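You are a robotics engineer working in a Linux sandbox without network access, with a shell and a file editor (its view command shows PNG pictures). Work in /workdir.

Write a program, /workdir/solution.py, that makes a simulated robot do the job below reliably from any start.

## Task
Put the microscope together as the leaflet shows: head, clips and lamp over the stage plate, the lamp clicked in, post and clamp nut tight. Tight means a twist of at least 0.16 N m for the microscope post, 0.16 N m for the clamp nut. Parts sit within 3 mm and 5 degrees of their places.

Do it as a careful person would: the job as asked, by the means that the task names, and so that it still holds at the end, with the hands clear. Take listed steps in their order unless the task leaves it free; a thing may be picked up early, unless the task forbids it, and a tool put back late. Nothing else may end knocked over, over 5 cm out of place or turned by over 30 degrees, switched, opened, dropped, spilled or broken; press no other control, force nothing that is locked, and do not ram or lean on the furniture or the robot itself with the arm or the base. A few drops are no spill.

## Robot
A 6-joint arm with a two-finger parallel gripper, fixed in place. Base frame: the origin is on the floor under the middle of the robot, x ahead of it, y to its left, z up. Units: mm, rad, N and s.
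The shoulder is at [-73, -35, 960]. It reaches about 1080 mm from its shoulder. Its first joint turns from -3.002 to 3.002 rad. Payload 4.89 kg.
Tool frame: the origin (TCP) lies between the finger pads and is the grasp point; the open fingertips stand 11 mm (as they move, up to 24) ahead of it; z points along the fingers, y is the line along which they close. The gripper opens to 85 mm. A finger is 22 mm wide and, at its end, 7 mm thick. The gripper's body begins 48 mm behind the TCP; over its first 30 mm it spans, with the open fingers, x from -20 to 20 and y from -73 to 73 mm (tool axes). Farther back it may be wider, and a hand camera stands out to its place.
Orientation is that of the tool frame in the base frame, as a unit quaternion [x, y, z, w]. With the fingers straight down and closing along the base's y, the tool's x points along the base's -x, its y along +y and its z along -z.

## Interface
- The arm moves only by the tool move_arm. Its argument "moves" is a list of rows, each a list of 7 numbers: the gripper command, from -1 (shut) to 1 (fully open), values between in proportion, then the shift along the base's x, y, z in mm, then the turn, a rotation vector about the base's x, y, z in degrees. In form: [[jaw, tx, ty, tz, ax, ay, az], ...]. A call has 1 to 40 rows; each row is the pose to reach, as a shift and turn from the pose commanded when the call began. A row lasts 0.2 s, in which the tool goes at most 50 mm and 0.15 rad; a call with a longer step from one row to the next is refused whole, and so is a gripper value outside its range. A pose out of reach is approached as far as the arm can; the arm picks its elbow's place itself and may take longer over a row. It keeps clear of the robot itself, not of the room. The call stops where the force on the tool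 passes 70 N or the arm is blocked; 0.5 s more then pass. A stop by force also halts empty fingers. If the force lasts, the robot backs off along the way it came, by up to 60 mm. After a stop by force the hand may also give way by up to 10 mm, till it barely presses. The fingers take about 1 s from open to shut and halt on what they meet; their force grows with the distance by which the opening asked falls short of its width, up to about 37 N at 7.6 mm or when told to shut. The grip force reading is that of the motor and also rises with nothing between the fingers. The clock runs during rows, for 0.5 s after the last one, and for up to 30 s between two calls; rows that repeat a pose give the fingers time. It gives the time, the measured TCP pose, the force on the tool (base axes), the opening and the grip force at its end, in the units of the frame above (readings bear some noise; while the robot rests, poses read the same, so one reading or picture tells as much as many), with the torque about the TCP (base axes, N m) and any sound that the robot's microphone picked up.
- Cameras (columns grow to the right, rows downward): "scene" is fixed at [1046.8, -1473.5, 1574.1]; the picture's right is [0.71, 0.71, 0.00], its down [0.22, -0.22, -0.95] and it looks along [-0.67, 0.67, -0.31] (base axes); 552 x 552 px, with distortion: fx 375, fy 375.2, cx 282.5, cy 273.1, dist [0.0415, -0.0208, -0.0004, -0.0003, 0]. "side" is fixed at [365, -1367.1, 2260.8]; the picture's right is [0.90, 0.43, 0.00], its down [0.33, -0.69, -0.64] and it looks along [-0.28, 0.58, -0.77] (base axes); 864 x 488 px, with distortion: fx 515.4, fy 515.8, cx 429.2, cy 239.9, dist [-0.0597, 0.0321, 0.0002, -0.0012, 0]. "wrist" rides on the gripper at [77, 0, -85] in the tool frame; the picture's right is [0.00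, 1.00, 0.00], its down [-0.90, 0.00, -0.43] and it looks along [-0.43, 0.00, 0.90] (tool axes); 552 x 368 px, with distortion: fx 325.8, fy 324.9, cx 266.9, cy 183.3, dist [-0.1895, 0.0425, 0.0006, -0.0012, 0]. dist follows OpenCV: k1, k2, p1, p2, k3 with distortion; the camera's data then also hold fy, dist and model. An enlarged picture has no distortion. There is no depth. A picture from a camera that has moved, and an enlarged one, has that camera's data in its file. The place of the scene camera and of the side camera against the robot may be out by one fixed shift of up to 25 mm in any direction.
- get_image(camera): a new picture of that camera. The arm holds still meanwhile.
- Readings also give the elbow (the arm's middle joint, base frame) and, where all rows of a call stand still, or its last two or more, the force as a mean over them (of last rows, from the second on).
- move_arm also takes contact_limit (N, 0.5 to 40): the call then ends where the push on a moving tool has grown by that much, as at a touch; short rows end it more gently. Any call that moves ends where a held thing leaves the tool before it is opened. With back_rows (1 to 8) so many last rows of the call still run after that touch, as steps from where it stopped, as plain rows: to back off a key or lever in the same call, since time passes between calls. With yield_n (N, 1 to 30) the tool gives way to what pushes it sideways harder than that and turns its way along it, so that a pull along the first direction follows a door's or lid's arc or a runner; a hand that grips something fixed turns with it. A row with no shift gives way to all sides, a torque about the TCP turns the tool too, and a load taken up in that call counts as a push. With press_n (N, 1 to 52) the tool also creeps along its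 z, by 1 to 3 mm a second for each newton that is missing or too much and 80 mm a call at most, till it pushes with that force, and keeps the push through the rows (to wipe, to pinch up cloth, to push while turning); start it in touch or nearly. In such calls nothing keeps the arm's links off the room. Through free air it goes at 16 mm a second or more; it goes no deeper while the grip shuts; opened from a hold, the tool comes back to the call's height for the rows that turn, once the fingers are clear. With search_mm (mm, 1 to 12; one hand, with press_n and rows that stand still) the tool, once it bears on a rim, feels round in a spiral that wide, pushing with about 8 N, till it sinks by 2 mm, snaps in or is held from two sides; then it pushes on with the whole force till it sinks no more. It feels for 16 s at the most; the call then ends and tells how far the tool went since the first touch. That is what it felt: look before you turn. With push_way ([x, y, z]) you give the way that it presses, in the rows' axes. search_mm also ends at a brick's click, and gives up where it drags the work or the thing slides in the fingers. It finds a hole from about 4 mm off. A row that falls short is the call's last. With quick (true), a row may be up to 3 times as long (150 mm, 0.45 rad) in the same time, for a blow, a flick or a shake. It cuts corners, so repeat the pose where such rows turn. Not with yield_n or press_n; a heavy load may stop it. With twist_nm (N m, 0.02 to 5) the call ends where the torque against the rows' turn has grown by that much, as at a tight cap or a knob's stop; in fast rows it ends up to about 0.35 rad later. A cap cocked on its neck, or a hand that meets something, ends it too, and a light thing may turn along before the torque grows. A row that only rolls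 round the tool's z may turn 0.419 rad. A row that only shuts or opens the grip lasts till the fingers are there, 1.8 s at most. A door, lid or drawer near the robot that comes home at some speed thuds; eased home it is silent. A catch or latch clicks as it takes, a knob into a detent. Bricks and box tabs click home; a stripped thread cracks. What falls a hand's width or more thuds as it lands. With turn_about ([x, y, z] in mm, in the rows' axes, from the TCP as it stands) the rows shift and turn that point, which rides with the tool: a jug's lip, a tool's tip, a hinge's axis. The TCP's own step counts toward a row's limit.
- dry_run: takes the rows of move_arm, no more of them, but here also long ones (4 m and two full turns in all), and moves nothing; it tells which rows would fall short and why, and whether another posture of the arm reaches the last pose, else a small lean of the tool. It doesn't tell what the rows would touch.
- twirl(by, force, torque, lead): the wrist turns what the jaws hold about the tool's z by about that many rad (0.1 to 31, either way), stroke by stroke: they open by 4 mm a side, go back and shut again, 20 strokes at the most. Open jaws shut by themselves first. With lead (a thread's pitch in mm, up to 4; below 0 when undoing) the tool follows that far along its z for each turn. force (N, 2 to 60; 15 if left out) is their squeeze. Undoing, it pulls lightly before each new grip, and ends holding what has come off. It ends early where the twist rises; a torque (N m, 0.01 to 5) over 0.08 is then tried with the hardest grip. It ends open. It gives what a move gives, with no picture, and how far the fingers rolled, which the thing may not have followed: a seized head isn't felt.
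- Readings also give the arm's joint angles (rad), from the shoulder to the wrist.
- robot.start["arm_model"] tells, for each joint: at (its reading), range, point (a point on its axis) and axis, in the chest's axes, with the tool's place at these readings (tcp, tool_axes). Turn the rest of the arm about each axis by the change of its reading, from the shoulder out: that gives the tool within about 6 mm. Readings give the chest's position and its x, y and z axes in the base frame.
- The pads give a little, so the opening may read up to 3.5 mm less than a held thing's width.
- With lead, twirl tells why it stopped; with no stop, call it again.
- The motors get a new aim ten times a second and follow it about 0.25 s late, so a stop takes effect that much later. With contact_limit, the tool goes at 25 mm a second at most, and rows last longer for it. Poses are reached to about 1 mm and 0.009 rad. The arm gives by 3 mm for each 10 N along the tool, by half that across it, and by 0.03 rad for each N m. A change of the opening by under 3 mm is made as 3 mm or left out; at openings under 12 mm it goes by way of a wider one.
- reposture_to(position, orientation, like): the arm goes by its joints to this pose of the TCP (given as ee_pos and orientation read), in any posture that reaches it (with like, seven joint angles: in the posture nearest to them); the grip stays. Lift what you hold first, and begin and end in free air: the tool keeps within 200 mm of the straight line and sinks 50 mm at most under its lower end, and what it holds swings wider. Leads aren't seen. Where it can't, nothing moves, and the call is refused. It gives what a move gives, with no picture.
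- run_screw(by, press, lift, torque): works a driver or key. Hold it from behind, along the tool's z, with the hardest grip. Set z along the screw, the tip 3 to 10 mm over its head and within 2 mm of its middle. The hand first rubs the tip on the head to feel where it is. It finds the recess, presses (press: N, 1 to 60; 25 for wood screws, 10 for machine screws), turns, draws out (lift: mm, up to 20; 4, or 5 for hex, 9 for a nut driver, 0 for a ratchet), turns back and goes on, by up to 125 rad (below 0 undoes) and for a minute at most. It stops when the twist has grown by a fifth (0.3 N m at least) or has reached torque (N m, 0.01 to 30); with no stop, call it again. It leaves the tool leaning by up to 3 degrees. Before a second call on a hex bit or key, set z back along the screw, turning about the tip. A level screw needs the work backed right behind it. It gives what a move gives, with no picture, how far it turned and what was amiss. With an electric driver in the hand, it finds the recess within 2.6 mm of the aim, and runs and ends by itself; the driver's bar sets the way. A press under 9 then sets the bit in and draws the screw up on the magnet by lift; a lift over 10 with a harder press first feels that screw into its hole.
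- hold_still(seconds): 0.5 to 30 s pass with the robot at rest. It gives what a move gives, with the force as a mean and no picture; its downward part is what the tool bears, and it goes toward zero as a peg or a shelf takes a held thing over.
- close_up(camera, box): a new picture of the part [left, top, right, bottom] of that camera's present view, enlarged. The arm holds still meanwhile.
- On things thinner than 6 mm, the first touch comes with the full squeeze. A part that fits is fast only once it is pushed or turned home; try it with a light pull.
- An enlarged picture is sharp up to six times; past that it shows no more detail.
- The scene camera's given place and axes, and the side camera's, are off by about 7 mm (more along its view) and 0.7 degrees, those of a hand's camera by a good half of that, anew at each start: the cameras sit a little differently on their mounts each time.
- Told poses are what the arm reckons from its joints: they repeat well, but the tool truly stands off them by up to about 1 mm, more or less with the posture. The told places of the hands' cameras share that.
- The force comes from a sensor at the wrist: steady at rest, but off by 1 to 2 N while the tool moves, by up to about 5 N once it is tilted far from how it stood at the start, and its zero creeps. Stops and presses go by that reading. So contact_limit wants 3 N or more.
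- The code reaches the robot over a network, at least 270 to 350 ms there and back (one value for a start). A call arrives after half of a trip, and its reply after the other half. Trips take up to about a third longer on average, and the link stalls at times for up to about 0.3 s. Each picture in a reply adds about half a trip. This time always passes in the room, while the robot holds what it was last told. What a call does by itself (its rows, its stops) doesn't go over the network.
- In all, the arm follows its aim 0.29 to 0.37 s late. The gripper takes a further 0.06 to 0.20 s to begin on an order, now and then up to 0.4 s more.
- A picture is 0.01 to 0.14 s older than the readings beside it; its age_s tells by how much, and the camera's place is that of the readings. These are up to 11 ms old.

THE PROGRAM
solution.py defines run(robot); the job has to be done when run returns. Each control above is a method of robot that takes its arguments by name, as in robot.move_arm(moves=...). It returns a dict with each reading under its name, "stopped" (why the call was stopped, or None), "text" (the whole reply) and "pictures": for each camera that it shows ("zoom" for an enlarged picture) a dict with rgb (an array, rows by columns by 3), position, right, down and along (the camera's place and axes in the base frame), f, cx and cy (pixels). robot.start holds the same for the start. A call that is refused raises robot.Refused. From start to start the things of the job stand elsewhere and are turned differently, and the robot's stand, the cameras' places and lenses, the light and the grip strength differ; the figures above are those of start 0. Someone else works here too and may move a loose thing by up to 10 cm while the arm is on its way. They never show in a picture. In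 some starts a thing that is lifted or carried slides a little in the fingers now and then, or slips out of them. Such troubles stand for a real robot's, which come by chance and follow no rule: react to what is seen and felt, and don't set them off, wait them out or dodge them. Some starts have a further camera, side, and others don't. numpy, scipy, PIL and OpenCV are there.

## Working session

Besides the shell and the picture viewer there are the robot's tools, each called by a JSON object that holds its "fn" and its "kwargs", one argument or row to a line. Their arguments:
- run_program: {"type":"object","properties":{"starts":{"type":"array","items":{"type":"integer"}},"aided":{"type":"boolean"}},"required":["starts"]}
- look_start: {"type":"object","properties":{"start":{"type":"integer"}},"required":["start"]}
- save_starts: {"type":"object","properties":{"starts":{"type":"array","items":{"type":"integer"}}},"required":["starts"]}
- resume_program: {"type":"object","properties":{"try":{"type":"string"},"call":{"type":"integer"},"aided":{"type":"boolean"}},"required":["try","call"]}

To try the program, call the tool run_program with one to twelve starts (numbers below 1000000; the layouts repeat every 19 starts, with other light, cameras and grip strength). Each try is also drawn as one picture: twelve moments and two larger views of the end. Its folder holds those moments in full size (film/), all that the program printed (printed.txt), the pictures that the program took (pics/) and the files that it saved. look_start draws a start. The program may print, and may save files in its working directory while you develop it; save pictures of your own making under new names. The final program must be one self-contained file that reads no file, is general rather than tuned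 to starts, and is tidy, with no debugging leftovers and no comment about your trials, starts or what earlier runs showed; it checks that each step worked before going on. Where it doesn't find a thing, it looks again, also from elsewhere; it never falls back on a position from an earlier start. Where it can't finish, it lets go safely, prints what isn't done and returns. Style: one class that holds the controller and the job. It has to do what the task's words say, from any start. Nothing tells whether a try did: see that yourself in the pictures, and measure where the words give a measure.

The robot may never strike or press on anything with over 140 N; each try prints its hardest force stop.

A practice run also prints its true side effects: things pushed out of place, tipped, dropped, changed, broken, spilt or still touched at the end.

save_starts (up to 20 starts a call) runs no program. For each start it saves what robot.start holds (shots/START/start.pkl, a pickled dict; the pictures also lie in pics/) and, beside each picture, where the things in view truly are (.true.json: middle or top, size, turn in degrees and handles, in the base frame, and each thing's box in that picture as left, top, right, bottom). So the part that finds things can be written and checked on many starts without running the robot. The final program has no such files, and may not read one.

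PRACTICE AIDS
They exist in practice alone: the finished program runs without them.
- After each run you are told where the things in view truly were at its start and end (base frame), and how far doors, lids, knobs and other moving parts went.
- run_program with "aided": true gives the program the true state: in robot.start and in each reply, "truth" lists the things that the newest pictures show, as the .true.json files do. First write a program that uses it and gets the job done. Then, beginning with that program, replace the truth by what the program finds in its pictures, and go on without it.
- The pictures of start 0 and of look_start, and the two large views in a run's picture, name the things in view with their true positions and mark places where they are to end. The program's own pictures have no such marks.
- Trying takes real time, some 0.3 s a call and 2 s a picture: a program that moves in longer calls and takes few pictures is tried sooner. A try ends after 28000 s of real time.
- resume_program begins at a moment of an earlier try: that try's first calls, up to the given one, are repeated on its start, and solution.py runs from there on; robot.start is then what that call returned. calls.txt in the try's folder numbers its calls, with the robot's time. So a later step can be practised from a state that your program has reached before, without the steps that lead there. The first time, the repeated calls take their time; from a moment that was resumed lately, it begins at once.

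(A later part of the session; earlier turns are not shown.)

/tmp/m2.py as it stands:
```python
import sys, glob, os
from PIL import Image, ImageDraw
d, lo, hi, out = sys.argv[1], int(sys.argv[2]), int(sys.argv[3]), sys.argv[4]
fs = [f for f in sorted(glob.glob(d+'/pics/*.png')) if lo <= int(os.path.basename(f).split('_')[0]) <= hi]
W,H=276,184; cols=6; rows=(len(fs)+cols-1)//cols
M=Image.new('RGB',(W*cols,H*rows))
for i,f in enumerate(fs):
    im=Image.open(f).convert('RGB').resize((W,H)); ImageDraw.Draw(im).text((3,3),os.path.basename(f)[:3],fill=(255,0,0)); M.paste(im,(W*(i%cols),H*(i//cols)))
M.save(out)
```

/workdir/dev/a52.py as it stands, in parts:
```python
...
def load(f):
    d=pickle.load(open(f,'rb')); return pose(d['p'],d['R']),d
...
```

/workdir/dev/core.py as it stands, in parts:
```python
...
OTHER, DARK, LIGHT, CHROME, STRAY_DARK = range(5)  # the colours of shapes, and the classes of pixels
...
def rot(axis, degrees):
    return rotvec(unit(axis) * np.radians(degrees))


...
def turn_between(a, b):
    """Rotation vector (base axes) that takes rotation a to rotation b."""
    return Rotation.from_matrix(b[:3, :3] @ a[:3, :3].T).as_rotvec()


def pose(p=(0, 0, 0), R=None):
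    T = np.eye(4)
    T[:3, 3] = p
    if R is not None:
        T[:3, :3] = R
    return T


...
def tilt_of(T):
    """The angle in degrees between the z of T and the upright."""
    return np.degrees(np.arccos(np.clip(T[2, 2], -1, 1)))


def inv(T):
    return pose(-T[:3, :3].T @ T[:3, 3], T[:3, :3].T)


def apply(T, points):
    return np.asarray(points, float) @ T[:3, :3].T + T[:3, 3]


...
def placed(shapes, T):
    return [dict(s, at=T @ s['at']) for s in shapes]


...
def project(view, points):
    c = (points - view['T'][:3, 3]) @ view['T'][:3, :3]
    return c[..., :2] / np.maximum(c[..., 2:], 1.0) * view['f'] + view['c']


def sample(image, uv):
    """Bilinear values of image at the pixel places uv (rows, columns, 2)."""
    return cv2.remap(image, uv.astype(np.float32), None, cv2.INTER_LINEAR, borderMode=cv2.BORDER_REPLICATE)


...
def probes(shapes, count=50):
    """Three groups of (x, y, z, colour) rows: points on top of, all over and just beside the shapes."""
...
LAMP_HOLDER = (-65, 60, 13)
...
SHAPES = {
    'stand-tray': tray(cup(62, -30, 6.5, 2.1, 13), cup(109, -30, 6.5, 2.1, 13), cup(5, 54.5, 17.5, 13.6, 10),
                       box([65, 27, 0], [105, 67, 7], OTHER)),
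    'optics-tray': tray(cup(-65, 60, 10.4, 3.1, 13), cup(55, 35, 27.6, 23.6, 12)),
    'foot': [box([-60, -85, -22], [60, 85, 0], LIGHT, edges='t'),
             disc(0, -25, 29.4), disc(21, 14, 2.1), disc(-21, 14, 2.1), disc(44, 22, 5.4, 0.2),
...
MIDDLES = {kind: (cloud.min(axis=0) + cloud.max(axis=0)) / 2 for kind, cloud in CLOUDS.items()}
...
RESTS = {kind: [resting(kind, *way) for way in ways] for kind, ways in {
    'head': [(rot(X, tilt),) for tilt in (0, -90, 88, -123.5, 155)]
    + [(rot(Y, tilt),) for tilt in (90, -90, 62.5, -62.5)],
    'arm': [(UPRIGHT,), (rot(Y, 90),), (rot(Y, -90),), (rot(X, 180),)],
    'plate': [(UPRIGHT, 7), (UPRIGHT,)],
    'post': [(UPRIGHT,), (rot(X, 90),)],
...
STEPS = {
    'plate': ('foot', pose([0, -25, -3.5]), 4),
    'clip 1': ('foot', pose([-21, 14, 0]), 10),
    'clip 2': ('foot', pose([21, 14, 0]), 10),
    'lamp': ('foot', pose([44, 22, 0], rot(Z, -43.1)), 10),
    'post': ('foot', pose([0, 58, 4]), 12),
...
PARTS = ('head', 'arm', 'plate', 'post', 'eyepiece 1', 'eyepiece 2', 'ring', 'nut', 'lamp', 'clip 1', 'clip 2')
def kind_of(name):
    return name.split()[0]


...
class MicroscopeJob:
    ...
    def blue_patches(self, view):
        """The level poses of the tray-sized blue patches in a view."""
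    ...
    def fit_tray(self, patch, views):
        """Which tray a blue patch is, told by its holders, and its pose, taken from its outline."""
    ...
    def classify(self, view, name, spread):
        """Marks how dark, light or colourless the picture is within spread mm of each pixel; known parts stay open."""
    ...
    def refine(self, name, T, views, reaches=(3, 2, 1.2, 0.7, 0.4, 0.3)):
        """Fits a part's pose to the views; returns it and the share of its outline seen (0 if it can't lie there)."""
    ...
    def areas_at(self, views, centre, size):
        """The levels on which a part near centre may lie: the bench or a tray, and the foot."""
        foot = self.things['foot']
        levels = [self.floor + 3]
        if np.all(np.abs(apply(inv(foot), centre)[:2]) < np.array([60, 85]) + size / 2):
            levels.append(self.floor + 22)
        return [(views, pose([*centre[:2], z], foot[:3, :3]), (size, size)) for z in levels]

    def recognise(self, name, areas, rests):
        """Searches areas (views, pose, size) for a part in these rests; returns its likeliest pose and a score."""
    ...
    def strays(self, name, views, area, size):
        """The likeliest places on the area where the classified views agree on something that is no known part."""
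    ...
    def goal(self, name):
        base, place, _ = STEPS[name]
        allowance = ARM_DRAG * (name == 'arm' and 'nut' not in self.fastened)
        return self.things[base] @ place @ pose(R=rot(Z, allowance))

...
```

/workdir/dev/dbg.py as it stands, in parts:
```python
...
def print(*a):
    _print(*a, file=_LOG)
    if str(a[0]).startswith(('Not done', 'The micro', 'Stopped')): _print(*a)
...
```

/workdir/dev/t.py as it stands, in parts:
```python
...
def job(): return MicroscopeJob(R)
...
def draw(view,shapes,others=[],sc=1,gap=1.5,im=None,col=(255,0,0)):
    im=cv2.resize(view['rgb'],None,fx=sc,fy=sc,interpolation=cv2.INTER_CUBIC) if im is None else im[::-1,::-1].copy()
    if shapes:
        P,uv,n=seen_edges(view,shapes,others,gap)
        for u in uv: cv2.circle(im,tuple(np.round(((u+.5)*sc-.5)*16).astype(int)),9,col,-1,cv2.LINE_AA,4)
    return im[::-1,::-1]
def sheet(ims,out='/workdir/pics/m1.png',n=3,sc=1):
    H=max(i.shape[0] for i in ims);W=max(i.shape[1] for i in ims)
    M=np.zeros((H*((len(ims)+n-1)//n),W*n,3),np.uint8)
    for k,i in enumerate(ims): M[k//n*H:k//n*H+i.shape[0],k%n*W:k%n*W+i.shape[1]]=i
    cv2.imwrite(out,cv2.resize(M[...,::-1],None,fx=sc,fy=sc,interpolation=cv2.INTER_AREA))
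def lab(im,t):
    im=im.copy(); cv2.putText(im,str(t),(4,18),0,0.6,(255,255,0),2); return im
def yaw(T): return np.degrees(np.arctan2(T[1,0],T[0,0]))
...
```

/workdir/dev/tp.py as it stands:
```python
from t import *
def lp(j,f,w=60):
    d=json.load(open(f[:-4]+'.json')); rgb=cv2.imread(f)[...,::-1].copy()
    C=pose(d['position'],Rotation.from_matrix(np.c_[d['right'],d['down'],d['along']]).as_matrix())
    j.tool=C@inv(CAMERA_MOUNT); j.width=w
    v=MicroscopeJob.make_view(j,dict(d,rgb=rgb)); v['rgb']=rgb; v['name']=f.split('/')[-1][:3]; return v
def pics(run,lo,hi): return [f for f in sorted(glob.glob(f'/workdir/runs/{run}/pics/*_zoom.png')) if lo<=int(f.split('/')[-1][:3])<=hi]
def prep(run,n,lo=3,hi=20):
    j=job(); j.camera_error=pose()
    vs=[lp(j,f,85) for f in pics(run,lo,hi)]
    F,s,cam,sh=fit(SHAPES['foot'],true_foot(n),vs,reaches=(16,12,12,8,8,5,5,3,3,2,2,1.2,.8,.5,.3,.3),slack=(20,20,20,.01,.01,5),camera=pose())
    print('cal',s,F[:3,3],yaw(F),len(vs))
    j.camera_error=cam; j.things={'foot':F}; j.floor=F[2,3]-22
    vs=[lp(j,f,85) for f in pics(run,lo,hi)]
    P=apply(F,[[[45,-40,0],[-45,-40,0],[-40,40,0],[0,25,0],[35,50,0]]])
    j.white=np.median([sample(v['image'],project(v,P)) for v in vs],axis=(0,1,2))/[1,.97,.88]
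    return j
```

View /workdir/pics/m1.png

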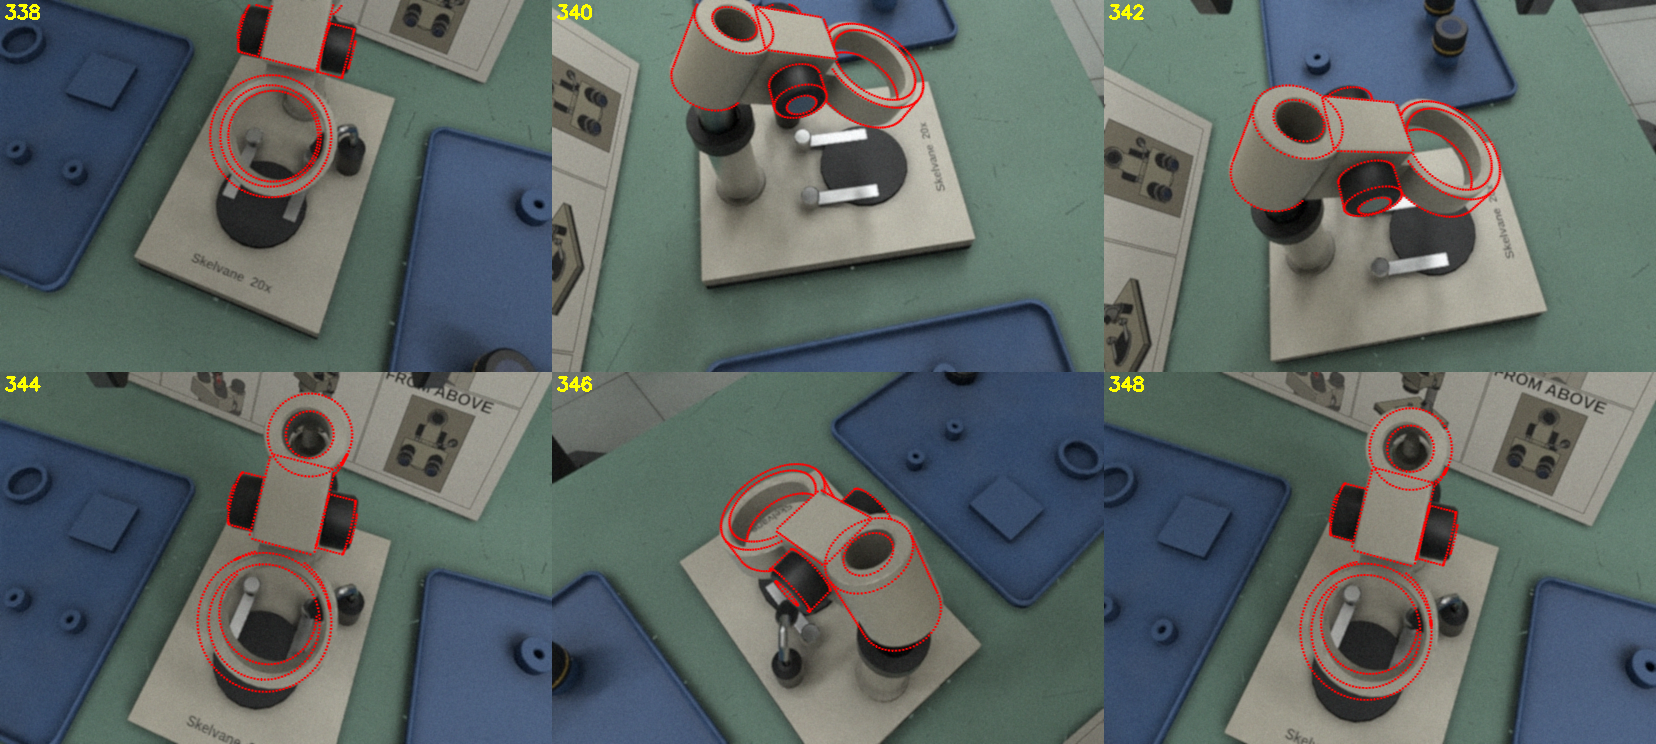

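```bash
cd /workdir/dev; sed -n 1,92p ctl_4.py; cat > e3.py <<'EOF'
from tp import *
run='061_start255'
j=prep(run,255)
for n in list(STEPS)[:6]:
    j.things[n]=j.goal(n); j.fitted.add(n); j.done.append(n)
vs=[lp(j,f) for f in pics(run,338,350)]
G=j.goal('arm')
for sub in (vs[:2],vs[:3],vs[:5],vs[2:5],vs):
    T=G@pose(35*Z,rot(Z,3)@rot(X,27)); o=[]
    for k in range(4):
        T,s=j.refine('arm',T,sub,(5,4,3,2,1.2,.7,.4,.3) if k<2 else (3,2,1.2,.7,.4,.3)); o.append(round(s,2))
    D=inv(G)@T; print(len(sub),o,D[:3,3],np.degrees(turn_between(pose(),D)))
EOF
python3 e3.py
```

```text
    # ---------------------------------------------------------------- keeping clear

    def obstacles(self, *without):
        return np.vstack([self.cloud(name) for name in self.things if name not in without and name != self.held])

    def ground(self, T):
        """The height of what lies under T: a tray's floor or the bench."""
        trays = [self.things[name] for name in TRAYS if name in self.things]
        return self.floor + 4 * any(np.all(np.abs((inv(P) @ T)[:2, 3]) < [155, 120]) for P in trays)

    def elbow_room(self, T, boxes):
        """The least of the reach to spare, the wrist's gap to bench and parts, and the gap to the leaflet."""
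        _, joints, spare = self.posture(T)
        corners = apply(T, corners_of(boxes))
        x, y, z = apply(inv(self.things['foot']), np.vstack([corners, joints])).T
        radius = np.r_[np.zeros(len(corners)), [WRIST_RADIUS] * len(joints)]
        leaflet = np.max([0.9 * (LEAFLET_DISTANCE + 0.5 * z - y), z - 270, np.abs(x) - 330], axis=0) - radius
        gaps = [joints[:, 2].min() - self.floor - 25]
        if gaps[0] < 320:
            gaps += [np.linalg.norm(joints - apply(P, MIDDLES[kind_of(name)]), axis=1).min() - RADII[kind_of(name)]
                     for name, P in self.things.items() if name in STEPS and name != self.held]
        return min(spare + 10, leaflet.min(), min(gaps) - WRIST_RADIUS)

    def clearance(self, T, cloud):
        """The gap in mm between the hand at T, with what it holds, and everything else."""
        bodies = [(T, hand_boxes(self.width))]
        if self.held:
            load = CLOUDS[kind_of(self.held)]
            bodies.append((T @ self.grasp, np.array([[load.min(axis=0), load.max(axis=0)]])))
        least = min(30, self.elbow_room(*bodies[0]))
        for P, boxes in bodies:
            p = apply(inv(P), cloud)
            p = p[p[:, 2] < boxes[:, 1, 2].max() + 30]
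            p = p[np.all((p > boxes[:, 0].min(axis=0) - 30) & (p < boxes[:, 1].max(axis=0) + 30), axis=1)]
            gaps = np.linalg.norm(np.clip(p, boxes[:, :1], boxes[:, 1:]) - p, axis=2)
            least = min(gaps.min(initial=least), apply(P, corners_of(boxes))[:, 2].min() - self.floor - 4)
        return least

    def backed(self, T):
        """T drawn back along the fingers till the hand is in the clear."""
        cloud = self.obstacles()[::2]
        ways = [T @ pose(-back * Z) for back in range(30, 111, 10)]
        return max(ways, key=lambda U: min(12, self.clearance(U, cloud)))

    def raised(self, T, height):
        """T brought up to this height, and in toward the shoulder as far as the reach asks."""
        T = pose([*T[:2, 3], max(height, T[2, 3])], T[:3, :3])
        inward = unit((self.shoulder - T[:3, 3]) * [1, 1, 0])
        for _ in range(30):
            if self.posture(T)[2] > 3:
                break
            T = pose(5 * inward) @ T
        return T

    def way_out(self, T, cloud):
        """T and, if something overhangs it, a pose farther back along the fingers; None if the way up stays shut."""
        enough = min(4, self.clearance(T, cloud))
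        for back in range(0, 121, 15):
            U = T @ pose(-back * Z)
            heights = np.arange(U[2, 3], self.floor + 260, 20)
            if all(self.clearance(self.raised(U, height), cloud) >= enough for height in heights):
                return [T] + [U] * (back > 0)
        return None

    def travel(self, goal):
        """Goes to goal, up and over whatever stands in the way."""
        cloud = self.obstacles()[::3]
        leave, arrive = self.way_out(self.tool, cloud) or [self.tool], self.way_out(goal, cloud)
        best = (-np.inf, None)
        for rise in (None, 0, 25, 50, 80, 110, 150, 200, 260, 330) if arrive else ():
            stops = middle = [self.tool, goal]
            if rise is not None:
                height = max(leave[-1][2, 3], arrive[-1][2, 3]) + rise
                middle = [self.raised(leave[-1], height), self.raised(arrive[-1], height)]
                stops = leave + middle + arrive[::-1]
            gap = min(self.clearance(T, cloud) for T in middle[:1] + self.between(*middle, 20))
            if gap > best[0]:
                best = (gap, stops)
            if gap >= 12:
                break
        gap, stops = best
        if gap < 3:
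            raise Trouble('there is no free way for the hand')
        step = 30 if self.held else 45
        if not self.follow([T for a, b in zip(stops, stops[1:]) for T in self.between(a, b, step) + [b]], settle=1):
            raise Trouble('the arm was stopped on its way')

    def look(self, points, count=2, distance=230, without=()):
        """Views of these points from count well spread places that the hand can take."""
        centre = (points.min(axis=0) + points.max(axis=0)) / 2
        radius = np.linalg.norm(points - centre, axis=1).max() + 8
cal 0.9601494669914246 [321.56 591.22 762.42] -44.970425353594784 7
2 [np.float64(0.67), np.float64(0.67), np.float64(0.67), np.float64(0.67)] [-0.07  0.39 36.53] [30.3   3.07  5.97]
3 [np.float64(0.69), np.float64(0.69), np.float64(0.69), np.float64(0.69)] [ 0.12  0.28 36.36] [30.18  3.21  5.89]
5 [np.float64(0.67), np.float64(0.67), np.float64(0.67), np.float64(0.67)] [-0.22  0.2  36.6 ] [30.28  3.2   6.07]
3 [np.float64(0.67), np.float64(0.66), np.float64(0.67), np.float64(0.67)] [-0.26  0.07 36.58] [30.27  3.26  6.1 ]
7 [np.float64(0.67), np.float64(0.67), np.float64(0.67), np.float64(0.67)] [-0.21  0.19 36.61] [30.28  3.24  6.07]
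```

```bash
cd /workdir/runs; ls 061_start249/pics | grep -c png; ls 061_start250/pics | grep -c png; python3 /tmp/m2.py 061_start249 130 235 /workdir/pics/m2.png; python3 -c "
from PIL import Image; print(Image.open('/workdir/pics/m2.png').size)"
```

```text
215
172
(1656, 1472)
```

View /workdir/pics/m2.png

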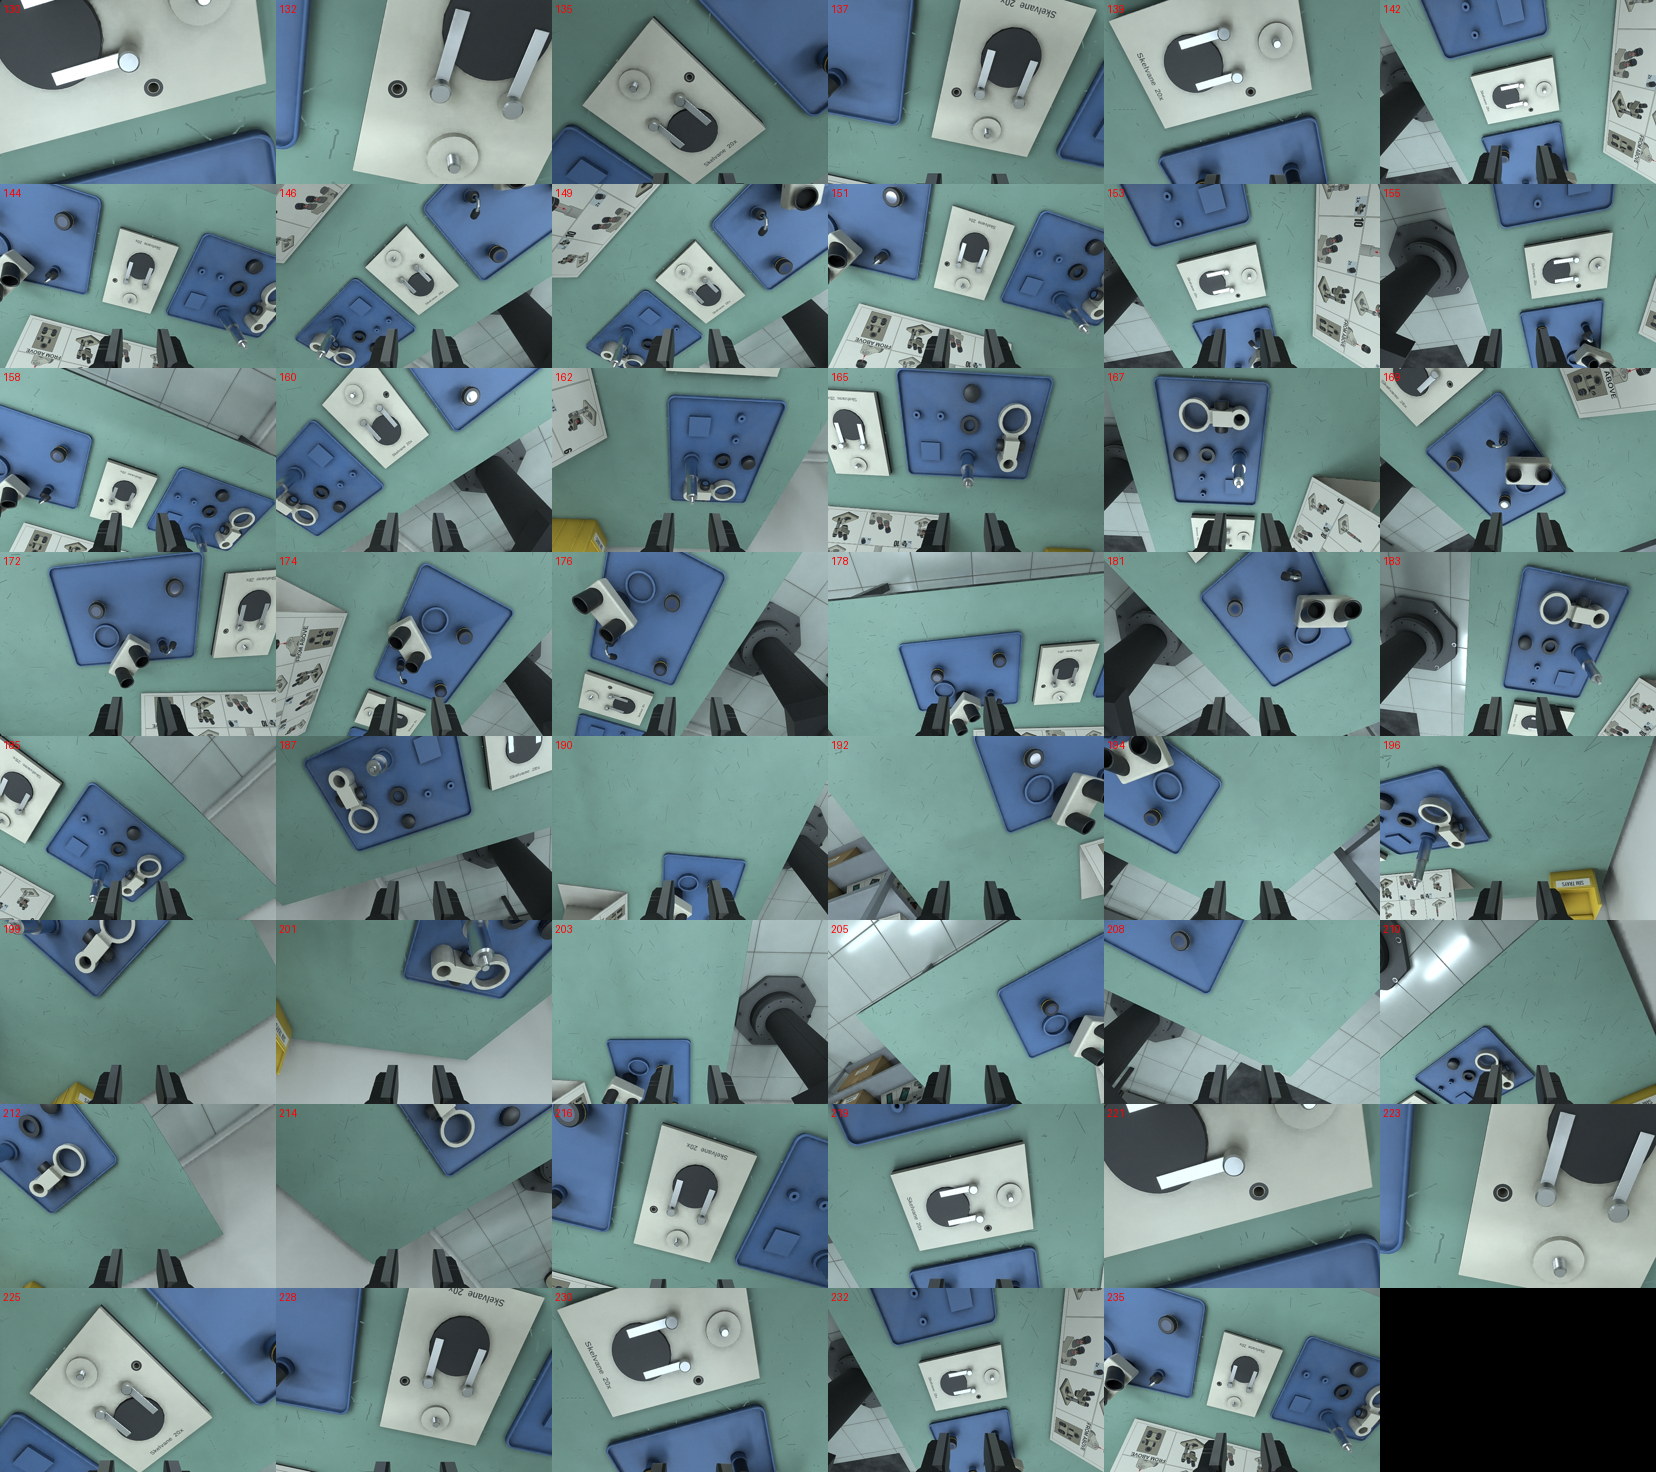

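```bash
cd /workdir/dev; python3 /tmp/m2.py /workdir/runs/061_start249 1 40 /workdir/pics/m2.png; ls /workdir/runs/061_start249/pics | grep zoom.png | head -20 | tr '\n' ' '
```

```text
002_zoom.png 005_zoom.png 007_zoom.png 010_zoom.png 012_zoom.png 015_zoom.png 017_zoom.png 020_zoom.png 023_zoom.png 026_zoom.png 029_zoom.png 032_zoom.png 034_zoom.png 037_zoom.png 040_zoom.png 043_zoom.png 045_zoom.png 048_zoom.png 052_zoom.png 056_zoom.png 
```

View /workdir/pics/m2.png

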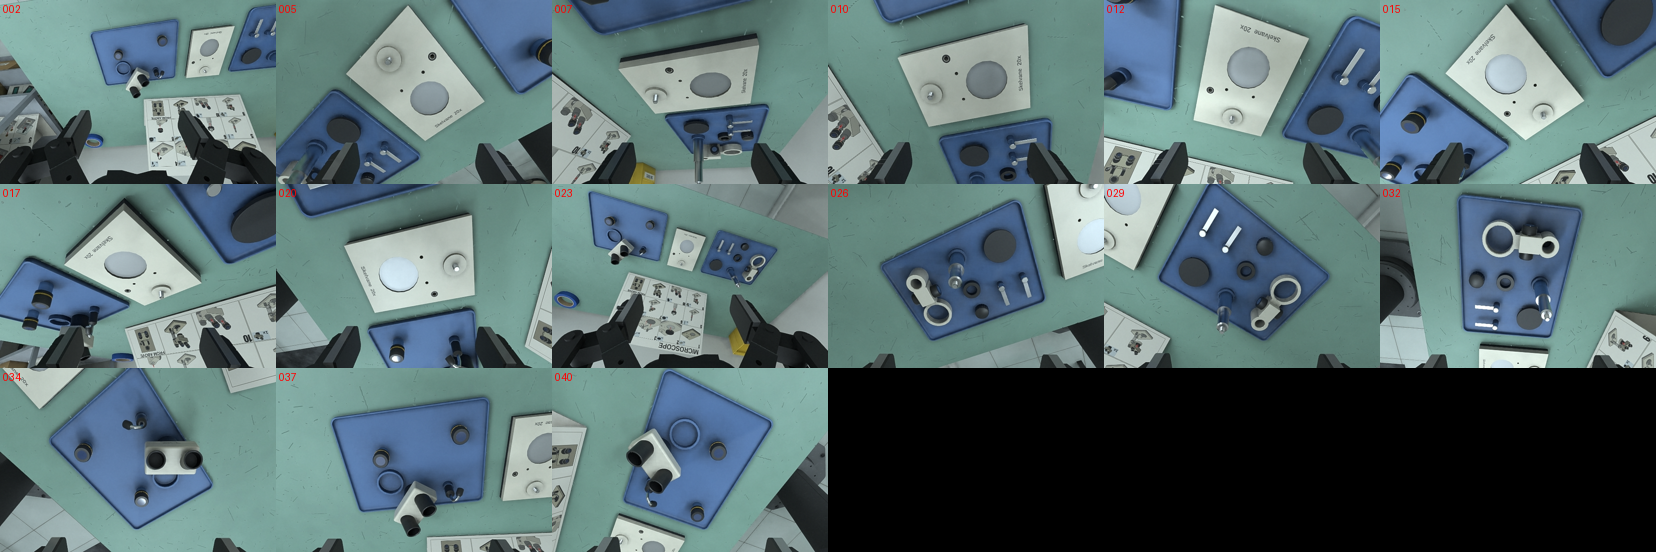

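```bash
cd /workdir/dev; cat > e4.py <<'EOF'
from tp import *
run='061_start249'
j=prep(run,249)
ov=lp(j,pics(run,23,23)[0],85)
sets=[[lp(j,f,85) for f in pics(run,26,32)],[lp(j,f,85) for f in pics(run,34,40)]]
areas=[]
for patch in j.blue_patches(ov):
    vs=min(sets,key=lambda vs:np.linalg.norm(project(vs[0],patch[:3,3])-[276,184]))
    kind,T=j.fit_tray(patch,vs); j.things[kind]=T; areas.append((vs,T,(300,230))); print(kind,T[:3,3],yaw(T))
for name in PARTS:
    T,score=j.recognise(name,areas,RESTS[kind_of(name)])
    print(name,round(score,2),None if T is None else (apply(T,MIDDLES[kind_of(name)]),tilt_of(T),yaw(T)))
    if score>0.3: j.things[name]=T
pickle.dump((j.things,j.camera_error,j.white,j.floor),open('/tmp/s249.pkl','wb'))
H=j.things['optics-tray']@pose(LAMP_HOLDER)
best=max((j.refine('lamp',H@pose(R=rot(Z,a)),sets[1]) for a in range(0,360,10)),key=lambda r:r[1]); print(best[1],best[0][:3,3],yaw(best[0]))
pickle.dump(best[0],open('/tmp/l249.pkl','wb'))
ims=[]
for vs in (sets[1],[lp(j,f,40) for f in pics(run,169,174)],[lp(j,f,40) for f in pics(run,176,181)]):
    T,sc=j.recognise('lamp',j.areas_at(vs,H[:3,3],280),RESTS['lamp']); print(sc,None if T is None else T[:3,3], j.refine('lamp',best[0],vs)[1])
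    for v in vs:
        im=draw(v,placed(SHAPES['lamp'],best[0])).copy(); m=np.isnan(v['classes'][DARK])[::-1,::-1]; im[m]=im[m]//2+np.array([100,0,100],np.uint8); ims.append(lab(im,v['name']))
sheet(ims)
EOF
python3 e4.py
```

```text
cal 0.976227879524231 [356.34 554.03 762.71] -44.769435032509264 7
stand-tray [172.52 709.64 744.71] -44.79653170773413
optics-tray [516.24 373.18 744.71] -43.63224524700962
head 0.64 (array([568.95, 417.89, 796.68]), np.float64(0.09734838877824362), np.float64(-169.96809136811265))
arm 0.59 (array([119.19, 769.26, 764.55]), np.float64(0.12056908634180313), np.float64(-44.85545116697766))
plate 0.8 (array([264.57, 681.45, 755.72]), np.float64(0.011444825206216253), np.float64(-146.79652811729363))
post 0.59 (array([214.74, 745.03, 811.69]), np.float64(0.08698997170893405), np.float64(-134.7950776053349))
eyepiece 1 0.77 (array([416.98, 392.07, 767.03]), np.float64(0.03075590040444367), np.float64(-97.63157736799758))
eyepiece 2 0.72 (array([538.41, 312.27, 767.01]), np.float64(0.031070633507590206), np.float64(124.37067701886316))
ring 0.58 (array([165.6 , 695.27, 751.94]), np.float64(0.013549689815975801), np.float64(57.20528462018624))
nut 0.64 (array([125.46, 655.07, 755.06]), np.float64(0.012820370057549785), np.float64(-8.794294958262288))
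lamp 0.0 None
clip 1 0.86 (array([182.06, 630.89, 760.22]), np.float64(2.4927277335837528), np.float64(-44.836097744219494))
clip 2 0.86 (array([214.72, 598.54, 760.48]), np.float64(2.4850731755447963), np.float64(-44.951594048787726))
0.8561689853668213 [510.17 461.6  757.84] -87.93699485594055
0.341073899382625 [510.18 461.59 757.81] 0.851047933101654
0.08623438597933629 [359.84 542.83 769.78] 0.8395834565162659
0.33189011516005174 [510.4  461.36 757.58] 0.7115163207054138
```

View /workdir/pics/m1.png

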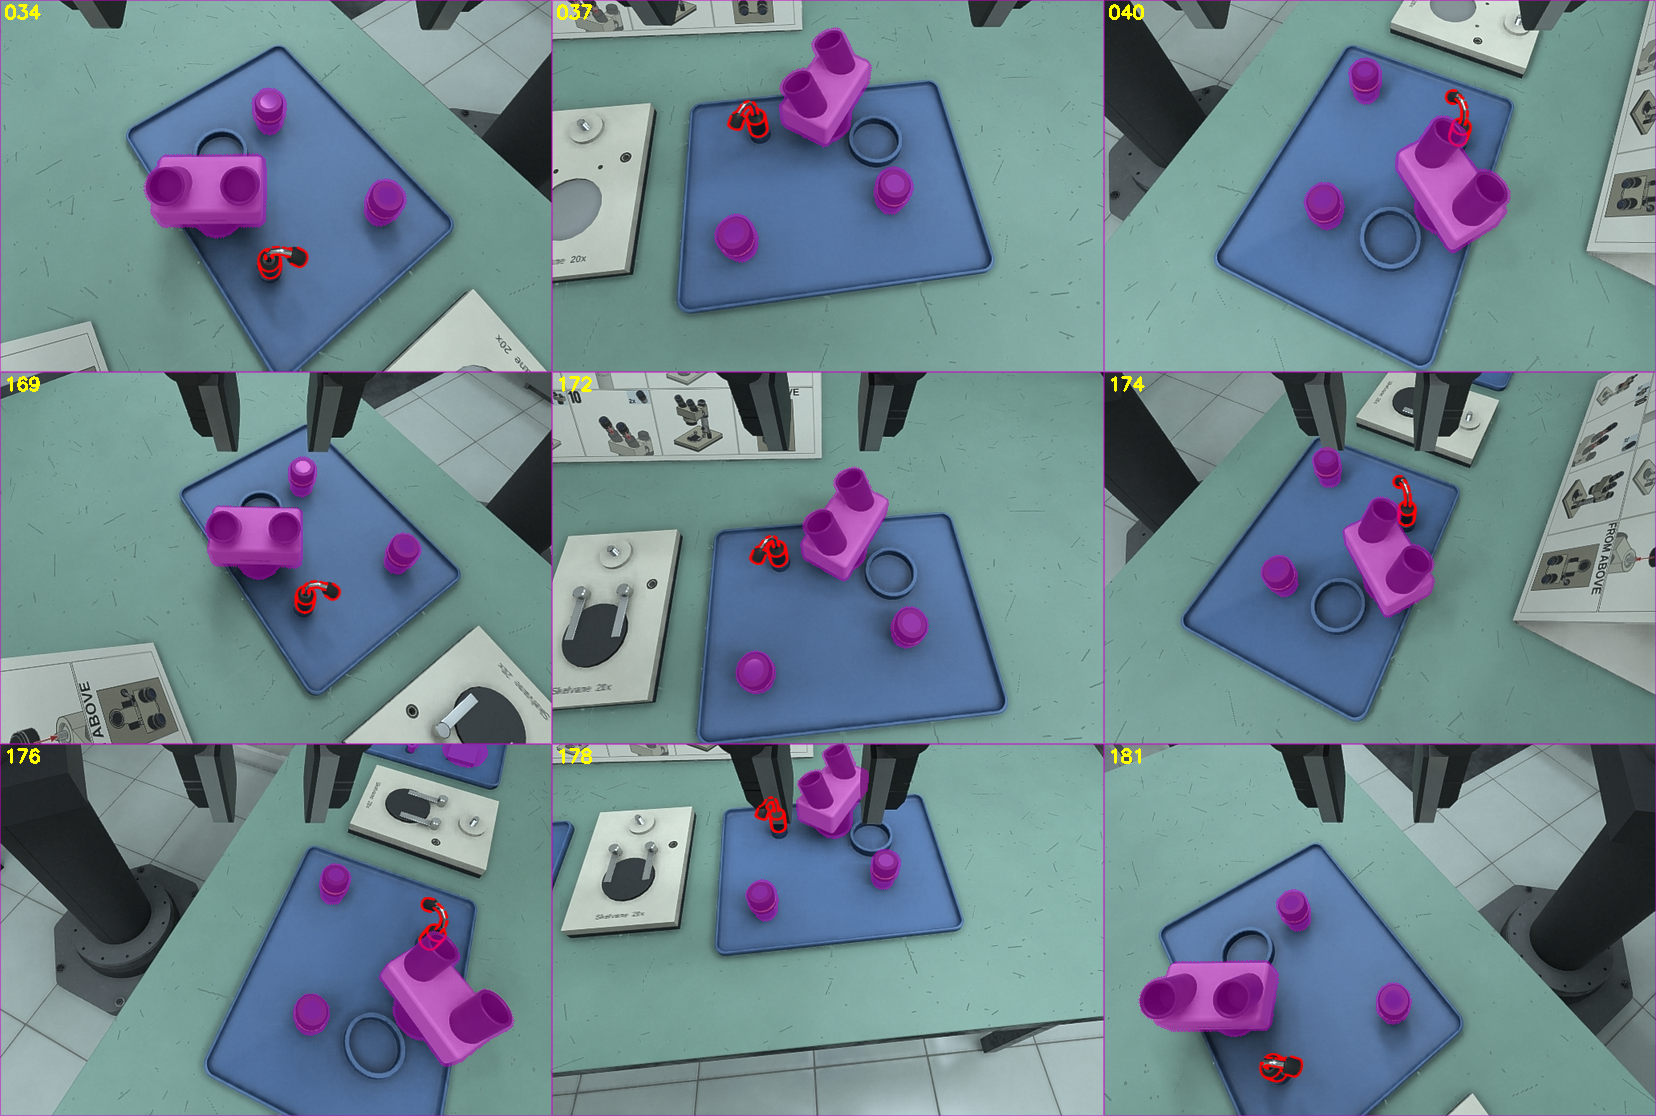

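```bash
cd /workdir/dev; cat > e5.py <<'EOF'
from tp import *
run='061_start249'
j=job(); j.things,j.camera_error,j.white,j.floor=pickle.load(open('/tmp/s249.pkl','rb')); L=pickle.load(open('/tmp/l249.pkl','rb'))
print(j.white)
ims=[]
for lo,hi in ((34,40),(169,174),(176,181)):
    vs=[lp(j,f,40) for f in pics(run,lo,hi)]
    for spread in (0,3,5):
        for v in vs: j.classify(v,'lamp',spread)
        out=[]
        for g in probes(placed(SHAPES['lamp'],L)):
            seen=np.array([[sample(v['classes'][int(c)],project(v,p[None,None]))[0,0] for v in vs] for p,c in zip(g[:,:3],g[:,3])])
            out.append(np.where(np.isfinite(seen).sum(1)>1,np.fmin.reduce(seen,1),0).mean())
        print(lo,spread,np.round(out,2),round(np.sqrt(out[0])*out[1]*(1-.65*out[2]),2))
    for v in vs: j.classify(v,'lamp',0)
    area=pose([*L[:2,3],j.floor],j.things['foot'][:3,:3])
    print('strays',j.strays('lamp',vs,area,280))
    for v in vs:
        u=project(v,apply(L,MIDDLES['lamp'])).astype(int); s=np.s_[max(0,u[1]-40):u[1]+40,u[0]-40:u[0]+40]
        a=[v['rgb'][s]]+[np.dstack([np.nan_to_num(v['classes'][c][s],nan=.3)*255]*3).astype(np.uint8) for c in (CHROME,DARK)]
        ims.append(cv2.resize(np.hstack(a),None,fx=2.3,fy=2.3))
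sheet(ims)
EOF
python3 e5.py
```

```text
[186.68 205.23 215.86]Traceback (most recent call last):
  File "/workdir/dev/e5.py", line 13, in <module>
    out.append(np.where(np.isfinite(seen).sum(1)>1,np.fmin.reduce(seen,1),0).mean())
                        ~~~~~~~~~~~~~~~~~~~~~^^^
    return umr_sum(a, axis, dtype, out, keepdims, initial, where)
numpy.exceptions.AxisError: axis 1 is out of bounds for array of dimension 1
```

View /workdir/pics/m1.png

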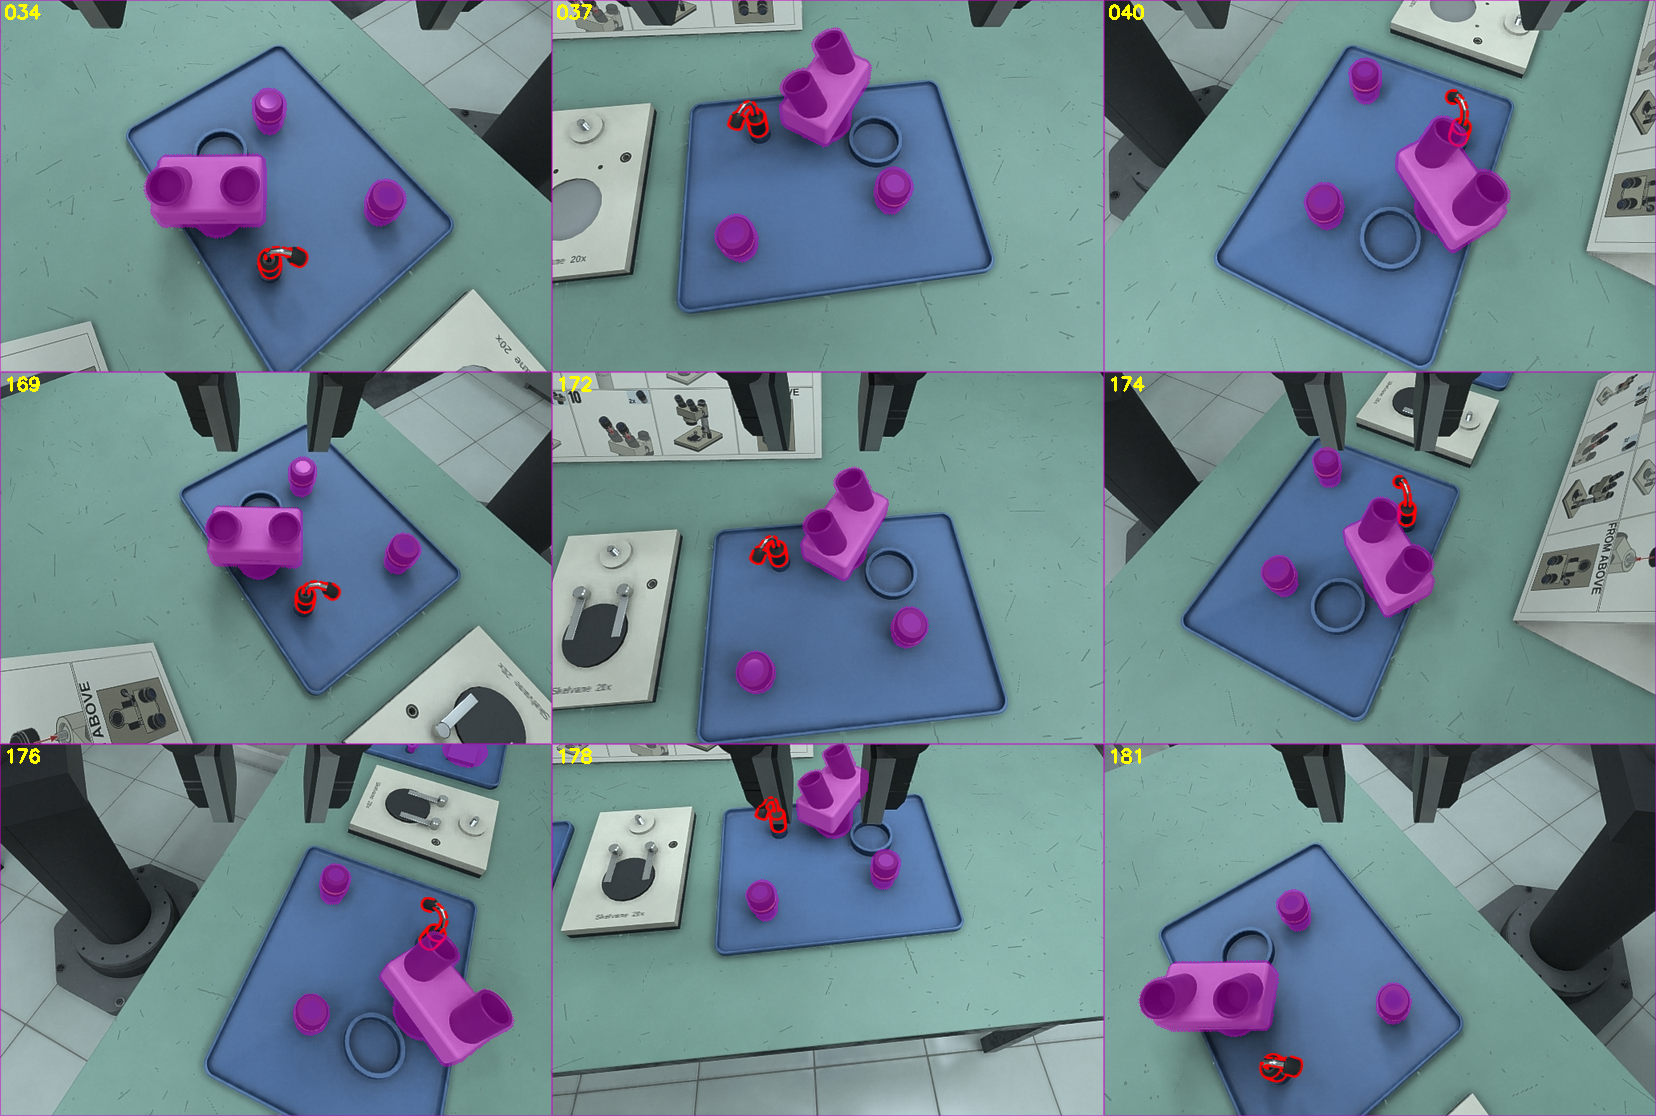

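```bash
cd /workdir/dev; python3 - <<'EOF'
s=open('e5.py').read()
s=s.replace("probes(placed(SHAPES['lamp'],L))","probes(placed(SHAPES['lamp'],pose(R=L[:3,:3])))").replace("zip(g[:,:3],g[:,3])","zip(g[:,:3]+L[:3,3],g[:,3])")
open('e5.py','w').write(s)
EOF
python3 e5.py && echo ok
```

```text
[186.68 205.23 215.86]
34 0 [0.52 0.44 0.  ] 0.32
34 3 [0.52 0.44 0.  ] 0.32
34 5 [0.73 0.61 0.01] 0.51
strays []
169 0 [0.56 0.36 0.  ] 0.27
169 3 [0.56 0.36 0.  ] 0.27
169 5 [0.82 0.53 0.01] 0.47
strays []
176 0 [0.68 0.72 0.02] 0.59
176 3 [0.68 0.72 0.02] 0.59
176 5 [0.78 0.86 0.03] 0.75
strays [[518.65 461.63 762.71]]
ok
```

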